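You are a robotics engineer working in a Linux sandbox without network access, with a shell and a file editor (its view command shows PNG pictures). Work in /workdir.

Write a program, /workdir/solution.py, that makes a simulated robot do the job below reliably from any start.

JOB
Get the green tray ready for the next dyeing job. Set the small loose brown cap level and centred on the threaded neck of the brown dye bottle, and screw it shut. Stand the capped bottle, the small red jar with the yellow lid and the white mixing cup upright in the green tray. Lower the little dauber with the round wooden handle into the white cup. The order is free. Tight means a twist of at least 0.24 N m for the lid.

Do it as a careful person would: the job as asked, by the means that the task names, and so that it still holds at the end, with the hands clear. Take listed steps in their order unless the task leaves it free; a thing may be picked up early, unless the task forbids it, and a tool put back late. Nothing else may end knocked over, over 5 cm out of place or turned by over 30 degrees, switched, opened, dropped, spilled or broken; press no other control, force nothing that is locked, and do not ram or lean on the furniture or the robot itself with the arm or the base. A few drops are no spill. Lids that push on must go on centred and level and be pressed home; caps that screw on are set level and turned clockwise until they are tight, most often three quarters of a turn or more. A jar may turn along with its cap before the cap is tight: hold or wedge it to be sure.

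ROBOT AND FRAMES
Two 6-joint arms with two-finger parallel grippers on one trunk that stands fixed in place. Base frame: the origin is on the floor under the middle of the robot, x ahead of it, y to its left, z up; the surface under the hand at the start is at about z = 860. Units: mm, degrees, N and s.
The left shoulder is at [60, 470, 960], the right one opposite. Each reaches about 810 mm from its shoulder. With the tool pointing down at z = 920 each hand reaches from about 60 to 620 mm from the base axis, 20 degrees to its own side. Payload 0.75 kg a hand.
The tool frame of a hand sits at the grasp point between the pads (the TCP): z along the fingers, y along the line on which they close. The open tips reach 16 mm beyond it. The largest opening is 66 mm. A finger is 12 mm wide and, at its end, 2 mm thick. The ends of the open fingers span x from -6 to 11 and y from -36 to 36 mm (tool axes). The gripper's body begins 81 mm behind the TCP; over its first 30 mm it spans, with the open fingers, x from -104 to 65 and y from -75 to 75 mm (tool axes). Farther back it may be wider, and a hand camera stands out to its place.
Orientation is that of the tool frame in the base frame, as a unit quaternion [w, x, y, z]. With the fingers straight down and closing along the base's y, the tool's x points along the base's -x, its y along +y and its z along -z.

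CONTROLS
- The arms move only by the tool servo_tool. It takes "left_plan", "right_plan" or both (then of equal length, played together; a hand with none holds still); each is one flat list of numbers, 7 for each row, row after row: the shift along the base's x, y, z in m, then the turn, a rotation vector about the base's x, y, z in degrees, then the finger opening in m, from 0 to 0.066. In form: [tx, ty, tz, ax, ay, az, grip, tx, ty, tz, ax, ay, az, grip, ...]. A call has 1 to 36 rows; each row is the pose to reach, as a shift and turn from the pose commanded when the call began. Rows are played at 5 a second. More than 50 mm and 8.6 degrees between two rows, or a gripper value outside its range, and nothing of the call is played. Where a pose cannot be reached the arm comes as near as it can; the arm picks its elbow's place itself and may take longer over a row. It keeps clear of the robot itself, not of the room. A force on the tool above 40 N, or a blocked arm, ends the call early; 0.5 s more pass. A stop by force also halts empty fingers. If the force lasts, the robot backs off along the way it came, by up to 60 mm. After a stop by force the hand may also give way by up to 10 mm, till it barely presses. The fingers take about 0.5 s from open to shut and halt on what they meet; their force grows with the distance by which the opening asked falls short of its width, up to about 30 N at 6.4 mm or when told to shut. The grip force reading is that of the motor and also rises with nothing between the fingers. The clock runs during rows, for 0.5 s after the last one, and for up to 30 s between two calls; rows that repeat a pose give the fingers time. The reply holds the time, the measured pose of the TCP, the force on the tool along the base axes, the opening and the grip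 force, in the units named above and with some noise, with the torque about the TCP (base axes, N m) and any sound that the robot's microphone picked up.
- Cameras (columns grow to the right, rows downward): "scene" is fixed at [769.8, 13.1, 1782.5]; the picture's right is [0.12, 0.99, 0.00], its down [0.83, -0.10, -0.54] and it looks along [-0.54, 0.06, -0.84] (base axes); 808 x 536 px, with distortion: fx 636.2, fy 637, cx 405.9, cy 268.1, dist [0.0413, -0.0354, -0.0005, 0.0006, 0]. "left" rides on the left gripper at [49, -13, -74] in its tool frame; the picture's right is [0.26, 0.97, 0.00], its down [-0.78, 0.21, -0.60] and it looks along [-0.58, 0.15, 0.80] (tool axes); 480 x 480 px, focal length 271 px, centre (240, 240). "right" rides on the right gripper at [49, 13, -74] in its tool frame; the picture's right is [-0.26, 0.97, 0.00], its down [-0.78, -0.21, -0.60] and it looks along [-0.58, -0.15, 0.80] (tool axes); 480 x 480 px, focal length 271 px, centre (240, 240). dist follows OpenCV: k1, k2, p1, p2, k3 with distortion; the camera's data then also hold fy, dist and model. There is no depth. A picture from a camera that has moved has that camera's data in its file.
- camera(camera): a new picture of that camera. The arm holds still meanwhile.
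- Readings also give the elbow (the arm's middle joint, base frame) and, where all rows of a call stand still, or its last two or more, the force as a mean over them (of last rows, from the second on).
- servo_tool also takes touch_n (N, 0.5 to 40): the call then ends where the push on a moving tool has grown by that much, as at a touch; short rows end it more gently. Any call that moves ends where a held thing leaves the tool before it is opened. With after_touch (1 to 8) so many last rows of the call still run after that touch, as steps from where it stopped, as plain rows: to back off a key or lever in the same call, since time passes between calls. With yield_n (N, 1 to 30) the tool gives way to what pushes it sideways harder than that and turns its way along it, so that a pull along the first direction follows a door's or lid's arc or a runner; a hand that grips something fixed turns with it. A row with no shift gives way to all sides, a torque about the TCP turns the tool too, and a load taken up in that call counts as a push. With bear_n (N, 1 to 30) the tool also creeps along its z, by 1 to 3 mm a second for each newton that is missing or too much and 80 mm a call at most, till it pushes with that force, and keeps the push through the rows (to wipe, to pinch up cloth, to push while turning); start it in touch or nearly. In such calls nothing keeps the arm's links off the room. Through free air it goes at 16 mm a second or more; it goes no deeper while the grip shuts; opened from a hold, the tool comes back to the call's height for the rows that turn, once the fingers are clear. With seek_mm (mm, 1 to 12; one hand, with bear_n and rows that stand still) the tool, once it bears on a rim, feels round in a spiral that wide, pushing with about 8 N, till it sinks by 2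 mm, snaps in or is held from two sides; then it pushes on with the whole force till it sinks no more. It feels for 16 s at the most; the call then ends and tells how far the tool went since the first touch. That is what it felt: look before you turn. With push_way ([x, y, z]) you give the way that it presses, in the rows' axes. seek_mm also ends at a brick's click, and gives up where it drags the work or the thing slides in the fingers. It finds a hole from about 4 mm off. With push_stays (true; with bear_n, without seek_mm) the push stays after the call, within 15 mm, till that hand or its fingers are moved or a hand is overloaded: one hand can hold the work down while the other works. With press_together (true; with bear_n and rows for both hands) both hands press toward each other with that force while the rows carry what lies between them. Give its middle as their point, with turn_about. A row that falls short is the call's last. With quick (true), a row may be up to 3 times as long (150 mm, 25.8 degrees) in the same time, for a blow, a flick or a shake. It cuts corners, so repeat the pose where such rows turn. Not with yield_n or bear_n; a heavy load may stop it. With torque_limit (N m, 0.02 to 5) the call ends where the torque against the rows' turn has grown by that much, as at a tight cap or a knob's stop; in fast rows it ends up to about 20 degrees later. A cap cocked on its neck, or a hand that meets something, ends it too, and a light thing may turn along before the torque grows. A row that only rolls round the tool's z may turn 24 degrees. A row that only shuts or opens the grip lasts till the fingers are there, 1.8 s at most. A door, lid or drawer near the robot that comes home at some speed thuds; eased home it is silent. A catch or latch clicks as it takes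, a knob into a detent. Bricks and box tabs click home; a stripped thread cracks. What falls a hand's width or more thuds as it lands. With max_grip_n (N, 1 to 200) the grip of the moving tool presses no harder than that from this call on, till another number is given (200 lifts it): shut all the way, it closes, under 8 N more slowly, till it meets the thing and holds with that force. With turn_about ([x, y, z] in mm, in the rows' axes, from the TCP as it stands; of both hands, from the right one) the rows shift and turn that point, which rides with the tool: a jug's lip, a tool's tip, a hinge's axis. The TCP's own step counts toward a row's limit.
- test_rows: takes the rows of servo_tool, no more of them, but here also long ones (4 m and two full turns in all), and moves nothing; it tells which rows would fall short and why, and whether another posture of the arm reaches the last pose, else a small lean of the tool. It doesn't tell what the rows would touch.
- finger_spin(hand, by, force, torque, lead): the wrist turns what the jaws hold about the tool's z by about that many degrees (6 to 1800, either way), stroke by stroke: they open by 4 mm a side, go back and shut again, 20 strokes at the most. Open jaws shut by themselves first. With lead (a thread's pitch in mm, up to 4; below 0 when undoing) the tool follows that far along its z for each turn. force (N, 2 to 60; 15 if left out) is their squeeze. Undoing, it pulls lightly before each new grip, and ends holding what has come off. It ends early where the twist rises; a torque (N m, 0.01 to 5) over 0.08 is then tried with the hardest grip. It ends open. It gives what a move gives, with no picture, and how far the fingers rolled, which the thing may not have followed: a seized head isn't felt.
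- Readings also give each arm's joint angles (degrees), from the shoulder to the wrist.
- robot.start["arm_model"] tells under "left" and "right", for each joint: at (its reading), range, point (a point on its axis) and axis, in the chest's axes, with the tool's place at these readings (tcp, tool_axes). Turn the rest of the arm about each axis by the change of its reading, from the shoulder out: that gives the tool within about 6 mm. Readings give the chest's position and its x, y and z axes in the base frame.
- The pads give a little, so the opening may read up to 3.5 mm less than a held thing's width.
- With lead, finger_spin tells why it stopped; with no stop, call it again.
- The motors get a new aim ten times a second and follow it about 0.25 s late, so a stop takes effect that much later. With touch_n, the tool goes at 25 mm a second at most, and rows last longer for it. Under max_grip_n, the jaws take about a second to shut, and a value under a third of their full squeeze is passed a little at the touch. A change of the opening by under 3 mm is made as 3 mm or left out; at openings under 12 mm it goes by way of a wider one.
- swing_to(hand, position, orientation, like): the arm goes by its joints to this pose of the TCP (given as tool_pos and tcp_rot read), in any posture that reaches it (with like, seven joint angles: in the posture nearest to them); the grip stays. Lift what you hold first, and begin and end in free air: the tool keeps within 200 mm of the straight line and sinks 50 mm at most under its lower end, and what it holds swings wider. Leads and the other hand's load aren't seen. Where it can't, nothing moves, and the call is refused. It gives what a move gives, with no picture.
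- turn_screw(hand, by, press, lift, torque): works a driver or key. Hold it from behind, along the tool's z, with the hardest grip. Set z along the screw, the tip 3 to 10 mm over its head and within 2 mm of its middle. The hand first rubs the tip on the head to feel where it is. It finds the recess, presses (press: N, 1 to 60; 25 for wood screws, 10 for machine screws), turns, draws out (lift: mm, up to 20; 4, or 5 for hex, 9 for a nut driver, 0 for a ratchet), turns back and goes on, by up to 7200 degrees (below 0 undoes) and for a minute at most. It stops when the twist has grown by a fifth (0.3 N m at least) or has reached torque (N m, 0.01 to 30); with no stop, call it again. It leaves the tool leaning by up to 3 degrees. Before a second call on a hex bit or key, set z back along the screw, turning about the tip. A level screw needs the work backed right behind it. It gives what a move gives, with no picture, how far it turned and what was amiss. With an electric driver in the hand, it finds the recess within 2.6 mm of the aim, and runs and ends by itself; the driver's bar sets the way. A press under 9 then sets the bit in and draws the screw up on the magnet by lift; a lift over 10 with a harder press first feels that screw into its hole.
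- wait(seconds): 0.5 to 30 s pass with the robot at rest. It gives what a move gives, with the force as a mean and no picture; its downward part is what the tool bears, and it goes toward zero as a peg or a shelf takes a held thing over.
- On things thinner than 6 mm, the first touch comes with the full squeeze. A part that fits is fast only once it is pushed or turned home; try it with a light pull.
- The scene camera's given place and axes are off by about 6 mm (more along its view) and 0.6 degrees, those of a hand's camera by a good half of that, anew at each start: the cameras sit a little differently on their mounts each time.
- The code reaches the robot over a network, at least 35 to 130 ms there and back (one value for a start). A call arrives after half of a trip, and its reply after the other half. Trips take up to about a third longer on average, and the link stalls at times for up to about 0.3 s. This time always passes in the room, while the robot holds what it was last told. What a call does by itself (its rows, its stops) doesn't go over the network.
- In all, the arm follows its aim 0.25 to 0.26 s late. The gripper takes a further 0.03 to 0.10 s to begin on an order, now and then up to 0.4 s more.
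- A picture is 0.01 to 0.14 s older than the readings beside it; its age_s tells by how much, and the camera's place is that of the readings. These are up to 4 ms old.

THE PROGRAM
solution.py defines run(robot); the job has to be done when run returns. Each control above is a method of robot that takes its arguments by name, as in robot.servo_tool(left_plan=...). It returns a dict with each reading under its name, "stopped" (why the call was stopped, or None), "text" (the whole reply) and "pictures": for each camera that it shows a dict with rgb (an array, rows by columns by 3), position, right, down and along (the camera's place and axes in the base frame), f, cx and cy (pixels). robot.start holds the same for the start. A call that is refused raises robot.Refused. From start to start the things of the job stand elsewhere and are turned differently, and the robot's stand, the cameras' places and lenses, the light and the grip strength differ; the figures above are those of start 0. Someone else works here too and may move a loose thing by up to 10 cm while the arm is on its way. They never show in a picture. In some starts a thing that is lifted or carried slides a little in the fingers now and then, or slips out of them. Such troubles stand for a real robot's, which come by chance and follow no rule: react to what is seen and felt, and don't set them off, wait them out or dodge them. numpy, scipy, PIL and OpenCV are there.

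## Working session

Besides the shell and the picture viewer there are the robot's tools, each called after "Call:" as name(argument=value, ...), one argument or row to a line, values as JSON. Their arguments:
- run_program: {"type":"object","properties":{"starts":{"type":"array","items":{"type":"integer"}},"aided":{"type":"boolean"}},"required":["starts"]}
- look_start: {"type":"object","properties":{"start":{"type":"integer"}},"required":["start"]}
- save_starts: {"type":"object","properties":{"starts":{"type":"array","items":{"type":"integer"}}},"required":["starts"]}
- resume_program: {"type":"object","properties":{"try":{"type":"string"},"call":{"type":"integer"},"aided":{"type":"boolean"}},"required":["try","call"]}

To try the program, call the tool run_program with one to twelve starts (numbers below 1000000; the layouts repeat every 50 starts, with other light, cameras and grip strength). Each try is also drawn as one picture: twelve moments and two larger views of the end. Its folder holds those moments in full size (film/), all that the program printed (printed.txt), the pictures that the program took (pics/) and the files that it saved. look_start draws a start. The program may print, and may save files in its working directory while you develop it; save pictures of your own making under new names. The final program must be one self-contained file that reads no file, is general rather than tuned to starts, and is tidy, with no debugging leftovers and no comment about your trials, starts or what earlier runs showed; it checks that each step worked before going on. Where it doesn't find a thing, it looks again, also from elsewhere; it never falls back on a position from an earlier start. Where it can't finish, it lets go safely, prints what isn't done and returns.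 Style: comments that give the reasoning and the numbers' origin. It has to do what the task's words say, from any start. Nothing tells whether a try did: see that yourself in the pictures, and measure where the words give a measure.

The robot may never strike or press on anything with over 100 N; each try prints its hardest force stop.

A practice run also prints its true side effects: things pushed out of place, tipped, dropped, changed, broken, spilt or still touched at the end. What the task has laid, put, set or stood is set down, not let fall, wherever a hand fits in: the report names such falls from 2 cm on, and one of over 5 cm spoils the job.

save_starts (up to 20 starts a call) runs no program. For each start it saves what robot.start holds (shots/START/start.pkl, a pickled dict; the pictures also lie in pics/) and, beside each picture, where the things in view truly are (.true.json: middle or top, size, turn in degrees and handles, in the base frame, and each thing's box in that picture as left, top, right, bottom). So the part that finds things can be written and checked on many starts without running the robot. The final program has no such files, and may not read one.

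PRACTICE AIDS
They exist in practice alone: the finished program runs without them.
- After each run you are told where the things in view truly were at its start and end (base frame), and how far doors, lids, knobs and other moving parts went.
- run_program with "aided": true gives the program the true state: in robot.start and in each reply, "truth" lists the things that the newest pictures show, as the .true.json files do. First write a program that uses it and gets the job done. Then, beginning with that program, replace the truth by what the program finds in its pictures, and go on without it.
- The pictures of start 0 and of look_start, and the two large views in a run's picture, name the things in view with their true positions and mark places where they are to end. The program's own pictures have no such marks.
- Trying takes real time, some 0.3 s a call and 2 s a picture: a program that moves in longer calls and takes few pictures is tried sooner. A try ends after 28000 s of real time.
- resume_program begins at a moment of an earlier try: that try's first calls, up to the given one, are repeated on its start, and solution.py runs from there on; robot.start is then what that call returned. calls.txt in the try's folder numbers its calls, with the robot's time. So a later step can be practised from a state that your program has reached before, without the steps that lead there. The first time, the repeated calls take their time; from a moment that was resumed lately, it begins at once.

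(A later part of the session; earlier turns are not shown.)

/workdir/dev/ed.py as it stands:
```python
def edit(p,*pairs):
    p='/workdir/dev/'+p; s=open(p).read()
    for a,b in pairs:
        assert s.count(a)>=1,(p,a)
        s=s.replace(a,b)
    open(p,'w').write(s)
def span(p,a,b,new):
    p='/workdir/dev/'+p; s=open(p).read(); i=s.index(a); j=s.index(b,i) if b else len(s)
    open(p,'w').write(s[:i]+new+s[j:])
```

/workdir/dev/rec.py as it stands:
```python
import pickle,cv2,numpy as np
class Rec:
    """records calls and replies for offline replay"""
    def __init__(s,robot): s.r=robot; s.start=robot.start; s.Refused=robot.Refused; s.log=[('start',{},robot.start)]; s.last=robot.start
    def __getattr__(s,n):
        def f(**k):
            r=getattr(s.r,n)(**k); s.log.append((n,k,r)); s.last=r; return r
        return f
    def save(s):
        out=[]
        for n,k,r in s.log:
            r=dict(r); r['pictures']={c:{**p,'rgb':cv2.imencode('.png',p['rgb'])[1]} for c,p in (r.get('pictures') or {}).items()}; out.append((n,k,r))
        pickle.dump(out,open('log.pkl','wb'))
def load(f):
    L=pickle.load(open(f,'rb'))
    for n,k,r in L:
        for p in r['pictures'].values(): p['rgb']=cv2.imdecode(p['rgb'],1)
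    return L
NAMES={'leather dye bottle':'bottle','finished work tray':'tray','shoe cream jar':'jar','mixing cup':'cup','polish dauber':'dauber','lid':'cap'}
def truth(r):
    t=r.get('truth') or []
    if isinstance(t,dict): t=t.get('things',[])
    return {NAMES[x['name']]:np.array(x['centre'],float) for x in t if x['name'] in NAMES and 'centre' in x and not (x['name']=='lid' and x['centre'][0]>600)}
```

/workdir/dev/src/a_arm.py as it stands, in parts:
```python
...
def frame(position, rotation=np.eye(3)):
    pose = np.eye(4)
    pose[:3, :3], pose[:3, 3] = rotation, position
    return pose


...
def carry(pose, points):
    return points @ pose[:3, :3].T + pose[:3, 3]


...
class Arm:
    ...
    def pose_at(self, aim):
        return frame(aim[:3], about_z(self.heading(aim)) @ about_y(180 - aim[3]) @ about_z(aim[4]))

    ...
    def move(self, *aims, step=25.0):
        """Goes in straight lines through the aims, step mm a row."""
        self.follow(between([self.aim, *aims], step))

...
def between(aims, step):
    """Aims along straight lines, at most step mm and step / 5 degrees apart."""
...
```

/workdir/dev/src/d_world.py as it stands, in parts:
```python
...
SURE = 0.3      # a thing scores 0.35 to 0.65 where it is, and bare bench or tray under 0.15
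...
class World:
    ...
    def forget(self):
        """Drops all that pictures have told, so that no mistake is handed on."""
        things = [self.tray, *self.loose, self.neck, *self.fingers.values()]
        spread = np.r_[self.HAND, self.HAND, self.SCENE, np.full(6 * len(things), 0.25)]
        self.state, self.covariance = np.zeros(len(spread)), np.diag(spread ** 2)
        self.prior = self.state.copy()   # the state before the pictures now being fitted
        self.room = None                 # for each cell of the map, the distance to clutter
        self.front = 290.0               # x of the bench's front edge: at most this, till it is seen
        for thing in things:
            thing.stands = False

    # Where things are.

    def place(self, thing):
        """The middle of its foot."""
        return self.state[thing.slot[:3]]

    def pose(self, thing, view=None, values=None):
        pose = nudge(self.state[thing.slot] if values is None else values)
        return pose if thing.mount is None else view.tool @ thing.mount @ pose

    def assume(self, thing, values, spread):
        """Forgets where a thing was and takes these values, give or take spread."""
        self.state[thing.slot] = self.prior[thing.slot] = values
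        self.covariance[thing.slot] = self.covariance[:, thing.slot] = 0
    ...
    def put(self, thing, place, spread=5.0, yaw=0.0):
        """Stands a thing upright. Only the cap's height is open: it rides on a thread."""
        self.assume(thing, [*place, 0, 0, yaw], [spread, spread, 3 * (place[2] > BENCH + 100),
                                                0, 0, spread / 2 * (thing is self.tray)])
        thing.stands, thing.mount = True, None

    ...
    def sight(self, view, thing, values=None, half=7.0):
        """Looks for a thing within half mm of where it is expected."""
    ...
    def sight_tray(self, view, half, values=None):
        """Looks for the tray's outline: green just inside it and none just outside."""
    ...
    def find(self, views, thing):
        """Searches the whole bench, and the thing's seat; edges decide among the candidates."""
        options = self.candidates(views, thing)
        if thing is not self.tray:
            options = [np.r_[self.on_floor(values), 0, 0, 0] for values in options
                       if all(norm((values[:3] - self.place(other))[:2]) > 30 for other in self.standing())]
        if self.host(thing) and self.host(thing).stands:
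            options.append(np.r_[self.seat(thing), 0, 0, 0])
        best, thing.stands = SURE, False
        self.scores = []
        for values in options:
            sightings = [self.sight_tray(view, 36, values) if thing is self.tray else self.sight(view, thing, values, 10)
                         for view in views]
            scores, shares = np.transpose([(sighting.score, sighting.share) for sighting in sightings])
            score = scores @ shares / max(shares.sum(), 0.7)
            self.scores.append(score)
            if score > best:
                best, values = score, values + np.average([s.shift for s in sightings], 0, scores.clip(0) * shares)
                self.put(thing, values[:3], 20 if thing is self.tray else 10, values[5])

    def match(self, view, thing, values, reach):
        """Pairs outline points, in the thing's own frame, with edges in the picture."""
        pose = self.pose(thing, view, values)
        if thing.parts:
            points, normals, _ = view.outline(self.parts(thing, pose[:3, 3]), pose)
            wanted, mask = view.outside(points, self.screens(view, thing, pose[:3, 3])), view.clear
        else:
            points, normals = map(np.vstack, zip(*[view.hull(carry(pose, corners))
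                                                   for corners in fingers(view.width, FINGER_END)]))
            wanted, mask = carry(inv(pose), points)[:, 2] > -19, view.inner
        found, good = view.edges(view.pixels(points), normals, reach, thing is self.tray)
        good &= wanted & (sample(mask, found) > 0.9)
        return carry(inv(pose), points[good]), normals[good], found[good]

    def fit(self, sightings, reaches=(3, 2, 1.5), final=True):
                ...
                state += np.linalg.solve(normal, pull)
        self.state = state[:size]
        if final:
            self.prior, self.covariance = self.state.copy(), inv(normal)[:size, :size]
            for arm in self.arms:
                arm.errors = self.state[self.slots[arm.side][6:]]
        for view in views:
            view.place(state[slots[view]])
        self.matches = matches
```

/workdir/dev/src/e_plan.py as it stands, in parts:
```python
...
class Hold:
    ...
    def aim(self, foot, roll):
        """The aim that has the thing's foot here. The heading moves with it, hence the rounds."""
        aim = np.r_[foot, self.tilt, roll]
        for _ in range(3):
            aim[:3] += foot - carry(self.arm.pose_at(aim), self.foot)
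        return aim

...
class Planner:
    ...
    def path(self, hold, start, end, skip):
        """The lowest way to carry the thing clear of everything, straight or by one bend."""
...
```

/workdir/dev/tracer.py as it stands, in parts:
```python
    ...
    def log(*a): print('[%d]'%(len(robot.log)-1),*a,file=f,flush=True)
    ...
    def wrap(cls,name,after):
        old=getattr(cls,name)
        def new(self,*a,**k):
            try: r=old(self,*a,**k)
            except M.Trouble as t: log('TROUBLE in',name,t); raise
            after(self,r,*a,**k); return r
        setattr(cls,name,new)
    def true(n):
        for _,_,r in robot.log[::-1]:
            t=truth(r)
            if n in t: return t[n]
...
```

```bash
cd /workdir; cat dev/src/f_job.py; cat dev/tracer.py; cat dev/summ2.py; cat dev/show.sh
```

```text
from e_plan import *
from contextlib import suppress
# ------------------------------------------------------------------ the job

ABOVE_ALL = BENCH + 155     # an empty hand travels above the capped bottle (132 mm)


class Job:
    def __init__(self, robot):
        self.robot = robot
        self.arms = [Arm(robot, side) for side in ('left', 'right')]
        self.world = World(self.arms)
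        self.planner = Planner(self.world)
        # Each camera's last sight of the bench's wood; a typical colour till then.
        self.wood = dict.fromkeys(('left', 'right', 'scene'), np.array([180, 145, 115]))
        self.alarms = []    # things that were missed, and where
        self.turned = 0.0   # how far the cap has been screwed on

    # Getting about.

    def above(self, arm, aim):
        for _ in range(2):
            lowest = carry(arm.pose_at(aim), hand(arm.opening))[:, 2].min()
            aim = arm.within_reach(aim + np.r_[UP * max(0, ABOVE_ALL - lowest), 0, 0])
        return aim

    def travel(self, arm, aim):
        arm.move(self.above(arm, arm.aim), self.above(arm, aim), aim, step=35)

    def park(self, *arms):
        """Takes hands back to their own side, out of the other's way and the scene camera's view."""
        for arm in arms:
            aim = np.r_[arm.shoulder[:2] + [240, 0], BENCH + 260, 0, 0]
            if norm(arm.aim[:3] - aim[:3]) > 30:
                self.travel(arm, aim)

    def other(self, arm):
        return self.arms[arm is self.arms[0]]

    # Looking.

    def shoot(self, arm=None):
        """A picture by this arm's camera, or by the scene camera."""
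        name = arm.side if arm else 'scene'
        view = View(self.robot.camera(camera=name)['pictures'][name], arm)
        view.place(np.r_[self.world.state[self.world.slots[name]], np.zeros(6)])
        view.mask_robot(self.arms)
        self.wood[name] = view.take_colours(self.world.front, self.wood[name])
        return view

    def viewpoint(self, arm, target, height, tilt, roll):
        """An aim that has the target in the part of the picture above the fingers, or None."""
        for tilt in range(tilt, 66, 5):
            aim = np.r_[(target[:2] + arm.shoulder[:2]) / 2, BENCH + height, tilt, roll]
            for _ in range(8):
                camera = arm.pose_at(aim) @ arm.camera
                ray = camera[:3, :3] @ [0, -0.35, 1]
                hit = camera[:3, 3] + ray * (BENCH - camera[2, 3]) / min(ray[2], -0.2)
                aim[:2] += 0.5 * (target - hit)[:2]
            if arm.reaches(aim) and aim[0] < 620:   # tall machines stand farther back
                return aim
        return None

    def tour(self, turn):
        """Pictures by all cameras, from other places at each turn.

        The postures are varied so that the joints' errors can be told apart.
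        """
        world, views = self.world, [self.shoot()]
        world.find(views, world.tray)
        middle = world.place(world.tray) if world.tray.stands else np.array([430, -100, BENCH])
        middle = middle + min(turn, 1) * about_z(137.5 * turn) @ [40, 0, 0]
        for arm in self.arms:
            arm.opening = WIDE
            for back, out, height, tilt, roll in ((60, 250, 320, 0, 0), (60, 0, 320, 0, 0), (0, 0, 270, 0, 80),
                                                  (0, 0, 220, 20, 0), (0, 0, 270, 0, -80)):
                aim = self.viewpoint(arm, middle + [-back, out * np.sign(arm.shoulder[1]), 0], height, tilt, roll)
                if aim is not None:
                    arm.move(aim, step=35)
                    views.append(self.shoot(arm))
            self.park(arm)
        return views

    def calibrate(self, views):
        """Fits the errors of arms and cameras to the tray and to each hand's own fingers."""
        world = self.world
        world.find(views, world.tray)
        # Before calibration the tray may appear 60 mm off in a hand's picture.
        sightings = [sighting for view in views if world.tray.stands
                     and (sighting := world.sight_tray(view, 60)).score > 0.15]
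        if not set(self.arms) <= {sighting.view.arm for sighting in sightings}:
            raise Trouble('the tray is not seen by both hands')
        world.fit(sightings, (12, 6, 3), final=False)
        sightings = [Sighting(sighting.view, world.tray) for sighting in sightings]
        sightings += [Sighting(view, world.fingers[view.name]) for view in views if view.arm]
        world.fit(sightings, (10, 6, 3, 2), final=False)
        for view in views:
            view.mask_robot(self.arms)
        for arm in self.arms:
            if max(world.sight_tray(view, 1).score for view in views if view.arm is arm) < 0.6:
                raise Trouble(f"the {arm.side} hand's pictures do not fit the tray")
        return sightings

    def survey(self, turn):
        """Finds everything afresh."""
        world = self.world
        self.park(*self.arms)
        world.forget()
        views = self.tour(turn)
        sightings = self.calibrate(views)
        for thing in world.loose:
            world.find(views, thing)
        sightings += [sighting for view, thing in product(views, world.standing())
                      if (sighting := world.sight(view, thing)).score > SURE]
        world.fit(sightings)
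        world.map_clutter(views)
        for thing in world.loose:
            if not thing.stands:
                raise Trouble(f'the {thing.name} is not found')

    def expect(self, thing, score):
        """Raises the alarm if a thing scores too little where it should be.

        If a survey has since found it at that very place, the picture was to
        blame, and the bar is lowered.
        """
        place = self.world.place(thing)
        false = sum(other is thing and norm(place - there) < 10 for other, there in self.alarms)
        if score < 0.22 - 0.12 * false:
            self.alarms.append((thing, place))
            raise Trouble(f'the {thing.name} is not seen where it should be')

    def look(self, arm, thing, measure=True):
        """Makes sure that a thing stands where it is thought to, and measures its place anew."""
        view = self.look_at_load(arm) if arm.hold else self.shoot(arm)
        sighting = self.world.sight(view, thing, half=7 if measure else 4)
        self.expect(thing, sighting.score)
        if measure and sighting.score > 0.15:
            self.shift(thing, self.world.place(thing))
            self.world.fit([sighting])
        return view

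    def look_at_load(self, arm):
        self.feel_load(arm)
        view = self.shoot(arm)
        self.world.find_load(view, arm.hold)
        return view

    def feel_load(self, arm):
        if not arm.holds():
            raise Trouble(f'the fingers are {arm.width:.0f} mm apart: they do not hold the {arm.hold.thing.name}')

    def check(self, view):
        """Makes sure, by a hand's picture and the scene camera, that nothing has been moved."""
        world, views = self.world, [view, self.shoot()]
        held = [arm.hold.thing for arm in self.arms if arm.hold]
        for thing in [thing for thing in world.standing() if thing not in held]:
            sightings = [world.sight(view, thing) for view in views]
            if any(sighting.share > 0.9 for sighting in sightings):
                self.expect(thing, max(sighting.score for sighting in sightings))
        best = max((world.sight_tray(view, 36) for view in views), key=lambda sighting: sighting.score)
        if best.share > 0.5:
            self.expect(world.tray, best.score * (norm(best.shift) < 8))

    def shift(self, thing, place):
        """Notes a thing's new place, and that of what rides in or on it."""
        change = place - self.world.place(thing)
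        for each in self.planner.with_partner(thing):
            self.world.put(each, self.world.place(each) + change)

    # Taking and setting down.

    def take(self, hold, roll):
        """Closes in on a thing in two steps, looking at each, since it may be moved meanwhile."""
        arm, thing, world = hold.arm, hold.thing, self.world
        arm.opening = hold.grasp.opening
        self.travel(arm, hold.approach(world.place(thing), roll)[0])
        self.check(self.look(arm, thing))
        arm.settle(hold.approach(world.place(thing), roll)[1], aside=2.5, height=4)
        self.look(arm, thing, measure=False)
        arm.settle(hold.aim(world.place(thing), roll))
        arm.grip(0)
        arm.hold = hold
        self.feel_load(arm)

    def back_off(self, arm):
        start, back = arm.aim, np.r_[25 * UP - 70 * arm.pose[:3, 2], 0, 0]
        arm.move(*[arm.within_reach(start + share * back) for share in (0.5, 1)], step=15)

    def let_go(self, arm):
        hold, arm.hold = arm.hold, None
        arm.grip(hold.grasp.opening)
        self.back_off(arm)

    def lift(self, hold, roll):
        """Notes that the thing, with what rides on it, has left its place; returns the riders' offsets."""
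        world = self.world
        load = {each: world.place(each) - world.place(hold.thing) for each in self.planner.with_partner(hold.thing)}
        hold.trail = [(world.place(hold.thing), roll)]
        for each in load:
            each.stands = False
        world.pick_up(hold)
        return load

    def carry_to(self, hold, foot, roll, onward=True):
        """One leg of a carry. If the thing has slid down, the hand first rises to make up for it."""
        arm, aim = hold.arm, hold.arm.within_reach(hold.aim(foot, roll))
        if arm.aim[2] < aim[2] - 6:
            arm.move(arm.within_reach(np.r_[arm.aim[:2], aim[2], arm.aim[3:]]), step=12)
        arm.move(aim, step=20)
        if onward:
            hold.trail.append((foot, roll))

    def set_down(self, hold, place, roll):
        """Lowers the load by feel and returns where its foot is."""
        arm, aim = hold.arm, hold.aim(place, roll)
        if arm.aim[2] > aim[2] + 24:
            arm.settle(arm.within_reach(np.r_[aim[:2], arm.aim[2], aim[3:]]), aside=2.5, height=5)
            arm.move(aim + [0, 0, 12, 0, 0], step=12)
        arm.lower(aim - [0, 0, 12, 0, 0])
        return np.r_[carry(arm.pose, hold.foot)[:2], place[2]]

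    def bring(self, move):
        hold, arm = move.hold, move.hold.arm
        self.park(self.other(arm))
        self.take(hold, move.rolls[0])
        load = self.lift(hold, move.rolls[0])
        # In short legs: each makes up for the arm's changing sag and for any slide in the fingers.
        for foot, roll in [(carry(arm.pose_at(aim), hold.foot), aim[4]) for aim in move.path[:1] + between(move.path, 70)]:
            self.carry_to(hold, foot, roll)
            view = self.look_at_load(arm)
        self.check(view)
        foot = self.set_down(hold, move.place, move.rolls[1])
        for each, offset in load.items():
            self.world.put(each, foot + offset)
        self.let_go(arm)
        self.look(arm, hold.thing)

    def recover(self):
        """After trouble: takes any load back the way it came, sets it down, and frees both hands."""
        # The upper hand leaves first: the lower one could not rise past it.
        for arm in sorted(self.arms, key=lambda arm: -arm.aim[2]):
            hold = arm.hold
            if hold and arm.holds() and not hold.thing.stands:
                while len(hold.trail) > 1:
                    self.carry_to(hold, *hold.trail[-1], onward=False)
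                    hold.trail.pop()
                self.set_down(hold, *hold.trail[0])
            if hold:
                self.let_go(arm)
            elif arm.aim[2] < ABOVE_ALL - 30:
                self.back_off(arm)
            self.park(arm)

    # The cap.

    def seat(self, plan):
        """Sets the cap on the neck and lets go, so that it drops level before it is turned."""
        world, hold, arm = self.world, plan.turner, plan.turner.arm
        self.park(self.other(arm))
        self.take(hold, plan.roll)
        self.lift(hold, plan.roll)
        self.carry_to(hold, hold.trail[0][0] + UP * (NECK_TOP + 35), plan.roll)
        self.carry_to(hold, world.place(world.bottle) + UP * (NECK_TOP + 50), 0)
        view = self.look(arm, world.bottle)
        mouth = self.find_neck(view, world.place(world.bottle))
        # The cap has about 1 mm of play. Later tries feel round the measured place by as much.
        for turn in range(10):
            arm.move(hold.aim(mouth + UP * 7, 0), step=12)
            mouth = self.find_neck(self.look_at_load(arm), world.place(world.neck))
            aim = hold.aim(mouth + (turn > 1) * about_z(137.5 * turn) @ [0.2 * turn, 0, 0], 0)
            arm.settle(aim + [0, 0, 3, 0, 0], aside=0.6, height=1.5)
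            arm.lower(aim - [0, 0, 14, 0, 0], step=3)
            if arm.aim[2] < aim[2] - 6:     # it meets the thread 9 mm down
                self.turned = 0.0
                world.put(world.cap, np.r_[carry(arm.pose, hold.foot)[:2], world.seat(world.cap)[2]])
                self.let_go(arm)
                self.look(arm, world.cap)
                return
        raise Trouble('the cap does not go onto the neck')

    def find_neck(self, view, foot):
        """Measures the neck's collar in a picture that shows the cap too, so most errors cancel."""
        world = self.world
        world.assume(world.neck, np.r_[world.on_floor(foot), 0, 0, 0], [3, 3, 1.5, 0, 0, 0])
        world.fit([Sighting(view, world.neck)], (4, 3, 2, 1.5))
        return world.place(world.neck) + UP * NECK_TOP

    def screw(self, plan):
        """One hand holds the bottle from the side while the other turns the cap from above."""
        world, turner, steadier = self.world, plan.turner.arm, plan.steadier.arm
        # At this roll the turning hand's camera, its lowest part, is farthest from the other hand.
        place = world.place(world.bottle)
        middle = (turner.heading(place) - steadier.heading(place) + 360) % 360 - 180
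        self.park(turner)
        self.take(plan.steadier, 0)
        self.take(plan.turner, middle - 90)
        self.tighten(turner)
        self.let_go(turner)
        self.look(turner, world.cap)
        self.park(turner)
        self.let_go(steadier)
        self.look(steadier, world.bottle)

    def tighten(self, arm):
        """Half turns, till the twist has grown by 0.35 N m: that leaves a margin over the 0.24 asked."""
        for _ in range(5):
            stroke = arm.twist(180, PITCH, torque_limit=0.35)
            self.turned += stroke
            if arm.stopped:
                self.world.tight = 'torque' in arm.stopped and self.turned > 180
                if self.world.tight:
                    return
                raise Trouble('the cap jams')
            arm.grip(40)
            arm.twist(-stroke)
            arm.grip(0)
            self.feel_load(arm)
        raise Trouble('the cap does not get tight')

    # The whole of it.

    def work(self):
        for _ in range(16):
            if not self.world.undone():
                return
            step = self.planner.next_step()
            if isinstance(step, Move):
                self.bring(step)
            elif self.world.seated(self.world.cap):
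                self.screw(step)
            else:
                self.seat(step)

    def give_up(self):
        try:
            self.recover()
        except Trouble as trouble:
            print(f'Letting go where the hands are: {trouble}.')
            for arm in self.arms:
                with suppress(Trouble):
                    self.release(arm)
        print('Not done:', ', '.join(thing.name for thing in self.world.undone()) or 'the last check')

    def release(self, arm):
        """The last resort: lowers any load straight down till it stands, and opens."""
        if arm.hold:
            arm.lower(arm.hold.aim(self.world.on_floor(carry(arm.pose, arm.hold.foot)), arm.aim[4]))
            self.let_go(arm)


def run(robot):
    """Surveys and works in turns. The job is done only when a fresh survey shows it so."""
    job = Job(robot)
    for turn in range(10):
        try:
            job.recover()
            job.survey(turn)
            if not job.world.undone():
                print('Done: bottle shut tight; bottle, jar and cup in the tray; dauber in the cup.')
                return
            job.work()
        except Trouble as trouble:
            print(f'Looking again: {trouble}.')
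    job.give_up()
"""development wrapper: logs to log.txt"""
import sys,os,time,traceback
import numpy as np
from rec import *
np.set_printoptions(precision=1,suppress=True,linewidth=200)
def instrument(M,robot):
    f=open('log.txt','w')
    def log(*a): print('[%d]'%(len(robot.log)-1),*a,file=f,flush=True)
    M.log=log
    def wrap(cls,name,after):
        old=getattr(cls,name)
        def new(self,*a,**k):
            try: r=old(self,*a,**k)
            except M.Trouble as t: log('TROUBLE in',name,t); raise
            after(self,r,*a,**k); return r
        setattr(cls,name,new)
    def true(n):
        for _,_,r in robot.log[::-1]:
            t=truth(r)
            if n in t: return t[n]
    M.true=true
    wrap(M.World,'find',lambda W,r,v,th:log('find',th.name,th.stands,W.place(th),true(th.name),np.round(sorted(W.scores)[::-1][:2],2).tolist()))
    wrap(M.Arm,'settle',lambda a,r,aim,**k:log('  settle',a.side,aim,'miss',a.aim-aim,'F',a.force))
    wrap(M.Arm,'grip',lambda a,r,*x,**k:log('  grip',a.side,x,a.width,a.aim))
    wrap(M.Job,'look',lambda J,r,arm,th=None,**k:log('  look',th and (th.name,J.world.place(th),true(th.name))))
    wrap(M.World,'find_load',lambda W,r,v,h:log('  load',h.thing.name,round(h.score,2),W.state[h.thing.slot][:5]))
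    wrap(M.Arm,'twist',lambda a,r,d,*x,**k:log('  roll',round(r),a.aim,true('cap'),'M',a.moment.round(2).tolist(),'F',a.force,a.stopped and a.stopped[:50]))
    wrap(M.Arm,'lower',lambda a,r,aim,**k:log('  lower',a.aim-aim,'F',a.force,true(a.hold.thing.name)))
    for c,n in((M.Arm,'follow'),(M.Job,'check'),(M.Job,'feel_load'),(M.Job,'survey'),(M.Job,'tighten'),(M.Job,'seat')): wrap(c,n,lambda *a,**k:0)
    def neck(J,r,v,*a):
        im=cv2.resize(v.rgb.astype(np.uint8),None,fx=3,fy=3,interpolation=cv2.INTER_CUBIC); W=J.world; P=[]
        for th in (W.neck,W.cap):
            pts=v.outline(th.parts,W.pose(th,v))[0]; P+=list(v.pixels(pts))
        for p in P: cv2.circle(im,tuple(np.int32(np.round((p+.5)*3-.5))),1,(0,255,0),-1)
        c=np.int32(np.mean(P,0)*3).clip(240,1200); cv2.imwrite('neck%d.png'%(len(robot.log)-1),im[c[1]-240:c[1]+240,c[0]-240:c[0]+240,::-1])
    wrap(M.Job,'find_neck',neck)
    wrap(M.Job,'find_neck',lambda J,r,*a:log('  neck',np.round(r,2).tolist(),'cap',np.round(J.world.state[J.world.cap.slot],2).tolist(),true('bottle')))
    wrap(M.Planner,'next_step',lambda J,s:log('STEP',(s.turner.arm.side,s.roll) if isinstance(s,M.Capping) else s and (s.hold.thing.name,s.hold.arm.side,s.hold.tilt,s.rolls,s.place,round(s.cost),s.path[0][2])))
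    LOADS=M.LOADS=[]; oldfl=M.World.find_load
    def fl(W,v,h):
        LOADS.append(dict(call=len(robot.log)-1,thing=h.thing.name,side=h.arm.side,tilt=h.tilt,hand=int(np.sign(h.mount[1,3])) or 1,state=W.state.copy(),cov=W.covariance.copy())); return oldfl(W,v,h)
    M.World.find_load=fl
    old=M.World.sight
    def sight(W,v,th,values=None,half=7.0):
        s=old(W,v,th,values,half)
        if values is None and s.share>0: M.SIGHTS.append((len(robot.log)-1,v.name,th.name,round(float(s.score),2),round(float(s.share),2)))
        return s
    M.SIGHTS=[]; M.World.sight=sight
    return log
"""one line a run: final truth check + troubles"""
import sys,glob,re,pickle; from rec import *
for d in sorted(glob.glob(f'/workdir/runs/{sys.argv[1]}_start*'),key=lambda d:int(d.split('start')[1])):
    t=open(d+'/log.txt').read()
    rolls=[int(x) for x in re.findall(r'roll (-?\d+)',t)]
    M=re.findall(r'M \[.*?, .*?, (.*?)\].*stopped',t)
    print(d.split('/')[-1],'steps',t.count('STEP'),'neck',t.count('neck')-1,'turn',sum(r for r in rolls if r>0),M,re.findall(r'(\[\d+\]) TROUBLE in (?:look|check|follow|survey|tighten|next_step|feel_load) (.{0,60})',t))
#!/bin/bash
# show.sh RUN pattern starts...
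r=$1; p=$2; shift; shift
for s in "$@"; do echo "== $s"; grep -E "$p" /workdir/runs/${r}_start$s/log.txt | sed 's/array//g; s/np.float64//g; s/  */ /g' | cut -c1-${W:-190}; done
```

```bash
cd /workdir/dev; cat ed.py lint.py rec.py; cat t22.py; cat replay.py | head -60; grep -l "matches\|\.scores" *.py
```

```text
def edit(p,*pairs):
    p='/workdir/dev/'+p; s=open(p).read()
    for a,b in pairs:
        assert s.count(a)>=1,(p,a)
        s=s.replace(a,b)
    open(p,'w').write(s)
def span(p,a,b,new):
    p='/workdir/dev/'+p; s=open(p).read(); i=s.index(a); j=s.index(b,i) if b else len(s)
    open(p,'w').write(s[:i]+new+s[j:])
"""crude check: every attribute used is defined somewhere"""
import ast,glob,sys,builtins
import numpy as np, cv2
from scipy.spatial.transform import Rotation
src='\n'.join(open(f).read() for f in sorted(glob.glob('/workdir/dev/src/[a-g]_*.py')))
T=ast.parse(src); defined=set(); used=set(); names=set(); bound=set(dir(builtins))
for n in ast.walk(T):
    if isinstance(n,(ast.FunctionDef,ast.ClassDef)): defined.add(n.name); bound.add(n.name)
    if isinstance(n,ast.Attribute): (defined if isinstance(n.ctx,ast.Store) else used).add(n.attr)
    if isinstance(n,ast.Name):
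        (bound if isinstance(n.ctx,ast.Store) else names).add(n.id)
        if isinstance(n.ctx,ast.Store): defined.add(n.id)
    if isinstance(n,ast.arg): bound.add(n.arg)
    if isinstance(n,ast.alias): bound.add(n.asname or n.name)
    if isinstance(n,ast.ExceptHandler) and n.name: bound.add(n.name)
    if isinstance(n,ast.Call) and getattr(n.func,'id','')=='namedtuple': defined|=set(n.args[1].value.split())
known=set().union(*map(dir,(np,np.ndarray,np.linalg,cv2,Rotation,dict,list,str,set)))|{'servo_tool','Refused','start','_replace'}
print('attr?',used-defined-known,'name?',names-bound)
print('unused',{n.name for n in ast.walk(T) if isinstance(n,ast.FunctionDef)}-used-names-{'run','__init__'}, 'long',[i for i,l in enumerate(src.split('\n')) if len(l)>120])
import pickle,cv2,numpy as np
class Rec:
    """records calls and replies for offline replay"""
    def __init__(s,robot): s.r=robot; s.start=robot.start; s.Refused=robot.Refused; s.log=[('start',{},robot.start)]; s.last=robot.start
    def __getattr__(s,n):
        def f(**k):
            r=getattr(s.r,n)(**k); s.log.append((n,k,r)); s.last=r; return r
        return f
    def save(s):
        out=[]
        for n,k,r in s.log:
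            r=dict(r); r['pictures']={c:{**p,'rgb':cv2.imencode('.png',p['rgb'])[1]} for c,p in (r.get('pictures') or {}).items()}; out.append((n,k,r))
        pickle.dump(out,open('log.pkl','wb'))
def load(f):
    L=pickle.load(open(f,'rb'))
    for n,k,r in L:
        for p in r['pictures'].values(): p['rgb']=cv2.imdecode(p['rgb'],1)
    return L
NAMES={'leather dye bottle':'bottle','finished work tray':'tray','shoe cream jar':'jar','mixing cup':'cup','polish dauber':'dauber','lid':'cap'}
def truth(r):
    t=r.get('truth') or []
    if isinstance(t,dict): t=t.get('things',[])
    return {NAMES[x['name']]:np.array(x['centre'],float) for x in t if x['name'] in NAMES and 'centre' in x and not (x['name']=='lid' and x['centre'][0]>600)}
"""re-runs every logged survey from its pictures"""
from replay import *
import f_job as M, sys, glob, time
np.set_printoptions(precision=1,suppress=True)
def surveys(run):
    L=load(f'/workdir/runs/{run}/log.pkl'); r=Replay.__new__(Replay); r.start=L[0][2]; J=M.Job(r); W=J.world; out=[]; i=0
    ends=[int(l[1:l.index(']')]) for l in open(f'/workdir/runs/{run}/log.txt') if 'find cup' in l]
    for e in ends:
        s=max(i for i in range(e) if L[i][0]=='camera' and L[i][1]['camera']=='scene'); W.forget(); views=[]; T={}
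        for i in range(1,e+1):
            n,k,x=L[i]
            if n!='camera':
                for a in J.arms: a.note(x)
            elif i>=s:
                r.camera=lambda camera:x; views.append(J.shoot(next((a for a in J.arms if a.side==k['camera']),None))); T.update(truth(x))
        J.park=lambda *a:0; J.tour=lambda t:views; t=time.time(); sc={}; of=W.find
        def find(v,th): of(v,th); sc[th.name]=sorted(W.scores)[::-1][:2]
        W.find=find
        try: J.survey(0); msg=''
        except M.Trouble as tr: msg=str(tr)
        del W.find
        out.append('%s@%d '%(run,e)+' '.join('%s %.0f (%.2f %.2f)'%(th.name[:3],np.linalg.norm((W.place(th)-T[th.name])[:2]),*sc.get(th.name,(0,0))) for th in [W.tray]+W.loose if th.name in T)+' fit %s %.0fs %s'%([round(float(max(W.sight_tray(v,1).score for v in views if v.arm is a)),2) for a in J.arms],time.time()-t,msg))
        if len(out)>=int(os.environ.get('N',2)): break
    return '\n'.join(out)
if __name__=='__main__':
    from multiprocessing import Pool
    runs=[d.split('/')[-1] for p in sys.argv[1:] for d in sorted(glob.glob(f'/workdir/runs/{p}'))]
    with Pool(2,maxtasksperchild=1) as P:
        for o in P.imap(surveys,runs): print(o,flush=True)
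import sys; sys.path.insert(0,'/workdir/dev/src'); sys.path.insert(0,'/workdir/dev')
import os; os.environ['OPENBLAS_NUM_THREADS']='1'
from rec import *
from mont import mont
class End(BaseException): pass
class Replay:
    class Refused(Exception): pass
    def __init__(s,f,upto=10**9): s.L=load(f if f.endswith('pkl') else f'/workdir/runs/{f}/log.pkl'); s.start=s.L[0][2]; s.log=s.L[:1]; s.upto=upto
    def __getattr__(s,n):
        def f(**k):
            i=len(s.log)
            if i>=min(len(s.L),s.upto+1) or s.L[i][0]!=n: raise End(i,n)
            s.log.append(s.L[i]); return s.L[i][2]
        return f
if __name__=='__main__':
    import f_job as M, tracer
    os.chdir('/tmp'); r=Replay(sys.argv[1]); tracer.instrument(M,r)
    try: M.run(r)
    except (End,M.Trouble) as e: print('END',e)
    print(open('/tmp/log.txt').read())
off.py
t22.py
tracer.py
```

```bash
cd /workdir/dev; cat > /tmp/e.py <<'EOF'
from ed import *
span('src/d_world.py',"        best, thing.stands = SURE, False","    def match(",'''        thing.stands = False
        score, values = max((self.rate(views, thing, values) for values in options),
                            key=lambda option: option[0], default=(0, None))
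        if score > SURE:
            self.put(thing, values[:3], 20 if thing is self.tray else 10, values[5])

    def rate(self, views, thing, values):
        """How well all views bear out a thing near this pose, and the pose that they show."""
        sightings = [self.sight_tray(view, 36, values) if thing is self.tray else self.sight(view, thing, values, 10)
                     for view in views]
        scores, shares = np.transpose([(sighting.score, sighting.share) for sighting in sightings])
        shift = np.average([sighting.shift for sighting in sightings], 0, scores.clip(0) * shares + 1e-9)
        return scores @ shares / max(shares.sum(), 0.7), values + shift

''')
edit('src/d_world.py',("        self.matches = matches\n",""))
edit('src/f_job.py',("""        for foot, roll in [(carry(arm.pose_at(aim), hold.foot), aim[4]) for aim in move.path[:1] + between(move.path, 70)]:
""","""        aims = move.path[:1] + between(move.path, 70)
        for foot, roll in [(carry(arm.pose_at(aim), hold.foot), aim[4]) for aim in aims]:
"""))
edit('tracer.py',("    wrap(M.World,'find',lambda W,r,v,th:log('find',th.name,th.stands,W.place(th),true(th.name),np.round(sorted(W.scores)[::-1][:2],2).tolist()))",
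"""    SC=[]; wrap(M.World,'rate',lambda W,r,*a:SC.append(r[0]))
    wrap(M.World,'find',lambda W,r,v,th:(log('find',th.name,th.stands,W.place(th),true(th.name),np.round(sorted(SC)[::-1][:2],2).tolist()),SC.clear()))"""))
edit('t22.py',("        def find(v,th): of(v,th); sc[th.name]=sorted(W.scores)[::-1][:2]","""        SC=[]; orr=W.rate
        def rate(*a): x=orr(*a); SC.append(x[0]); return x
        W.rate=rate
        def find(v,th): SC.clear(); of(v,th); sc[th.name]=(sorted(SC)[::-1]+[0,0])[:2]"""),("del W.find","del W.find,W.rate"))
EOF
PYTHONPATH=. python3 /tmp/e.py
cat > src/head.txt <<'EOF'
"""Gets the green tray ready: caps the dye bottle, stands bottle, jar and cup in the tray, dauber in the cup.

The arms' readings are off by degrees, so the hands are steered by their own
cameras. A survey fits the errors of arms and cameras and the places of all
things to the edges in a dozen pictures; later pictures keep that fit up to
date. A planner picks hand, tilt and path for each step. Every step is checked
by sight or feel; if a check fails, the load is set down and all is surveyed anew.

Units are mm, degrees and N, in the base frame.
"""
from collections import namedtuple
from contextlib import suppress
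from itertools import product

import cv2
import numpy as np
from numpy.linalg import inv, norm
from scipy.spatial.transform import Rotation
EOF
cat > build.py <<'EOF'
"""concatenates src into one file: build.py [target]"""
import glob,re,sys
out=open('/workdir/dev/src/head.txt').read()
for k,f in enumerate(sorted(glob.glob('/workdir/dev/src/[a-g]_*.py'))):
    s=re.sub(r'(?m)^(from \S+ import .*|import .*)\n','',open(f).read()).strip('\n')
    out+=('\n\n' if k else '\n')+s+'\n'
compile(out,'x','exec'); open(sys.argv[1] if sys.argv[1:] else '/workdir/solution.py','w').write(out); print(out.count('\n'),'lines')
EOF
cat > stub.sh <<'EOF'
#!/bin/bash
printf "import sys; sys.path.insert(0,'/workdir/dev'); sys.path.insert(0,'/workdir/dev/src')\nfrom devrun import run\n" > /workdir/solution.py
EOF
chmod +x stub.sh; python3 lint.py; python3 build.py /tmp/built.py; python3 -m pyflakes /tmp/built.py 2>&1 | head; N=1 python3 t22.py '020_start6'
```

```text
attr? set() name? set()
unused set() long []
1519 lines
python3.13: No module named pyflakes
020_start6@25 tra 2 (0.75 0.75) cup 2 (0.59 0.24) jar 1 (0.49 0.29) bot 1 (0.42 0.27) dau 1 (0.50 0.10) cap 0 (0.61 0.22) fit [0.99, 0.96] 22s 
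```

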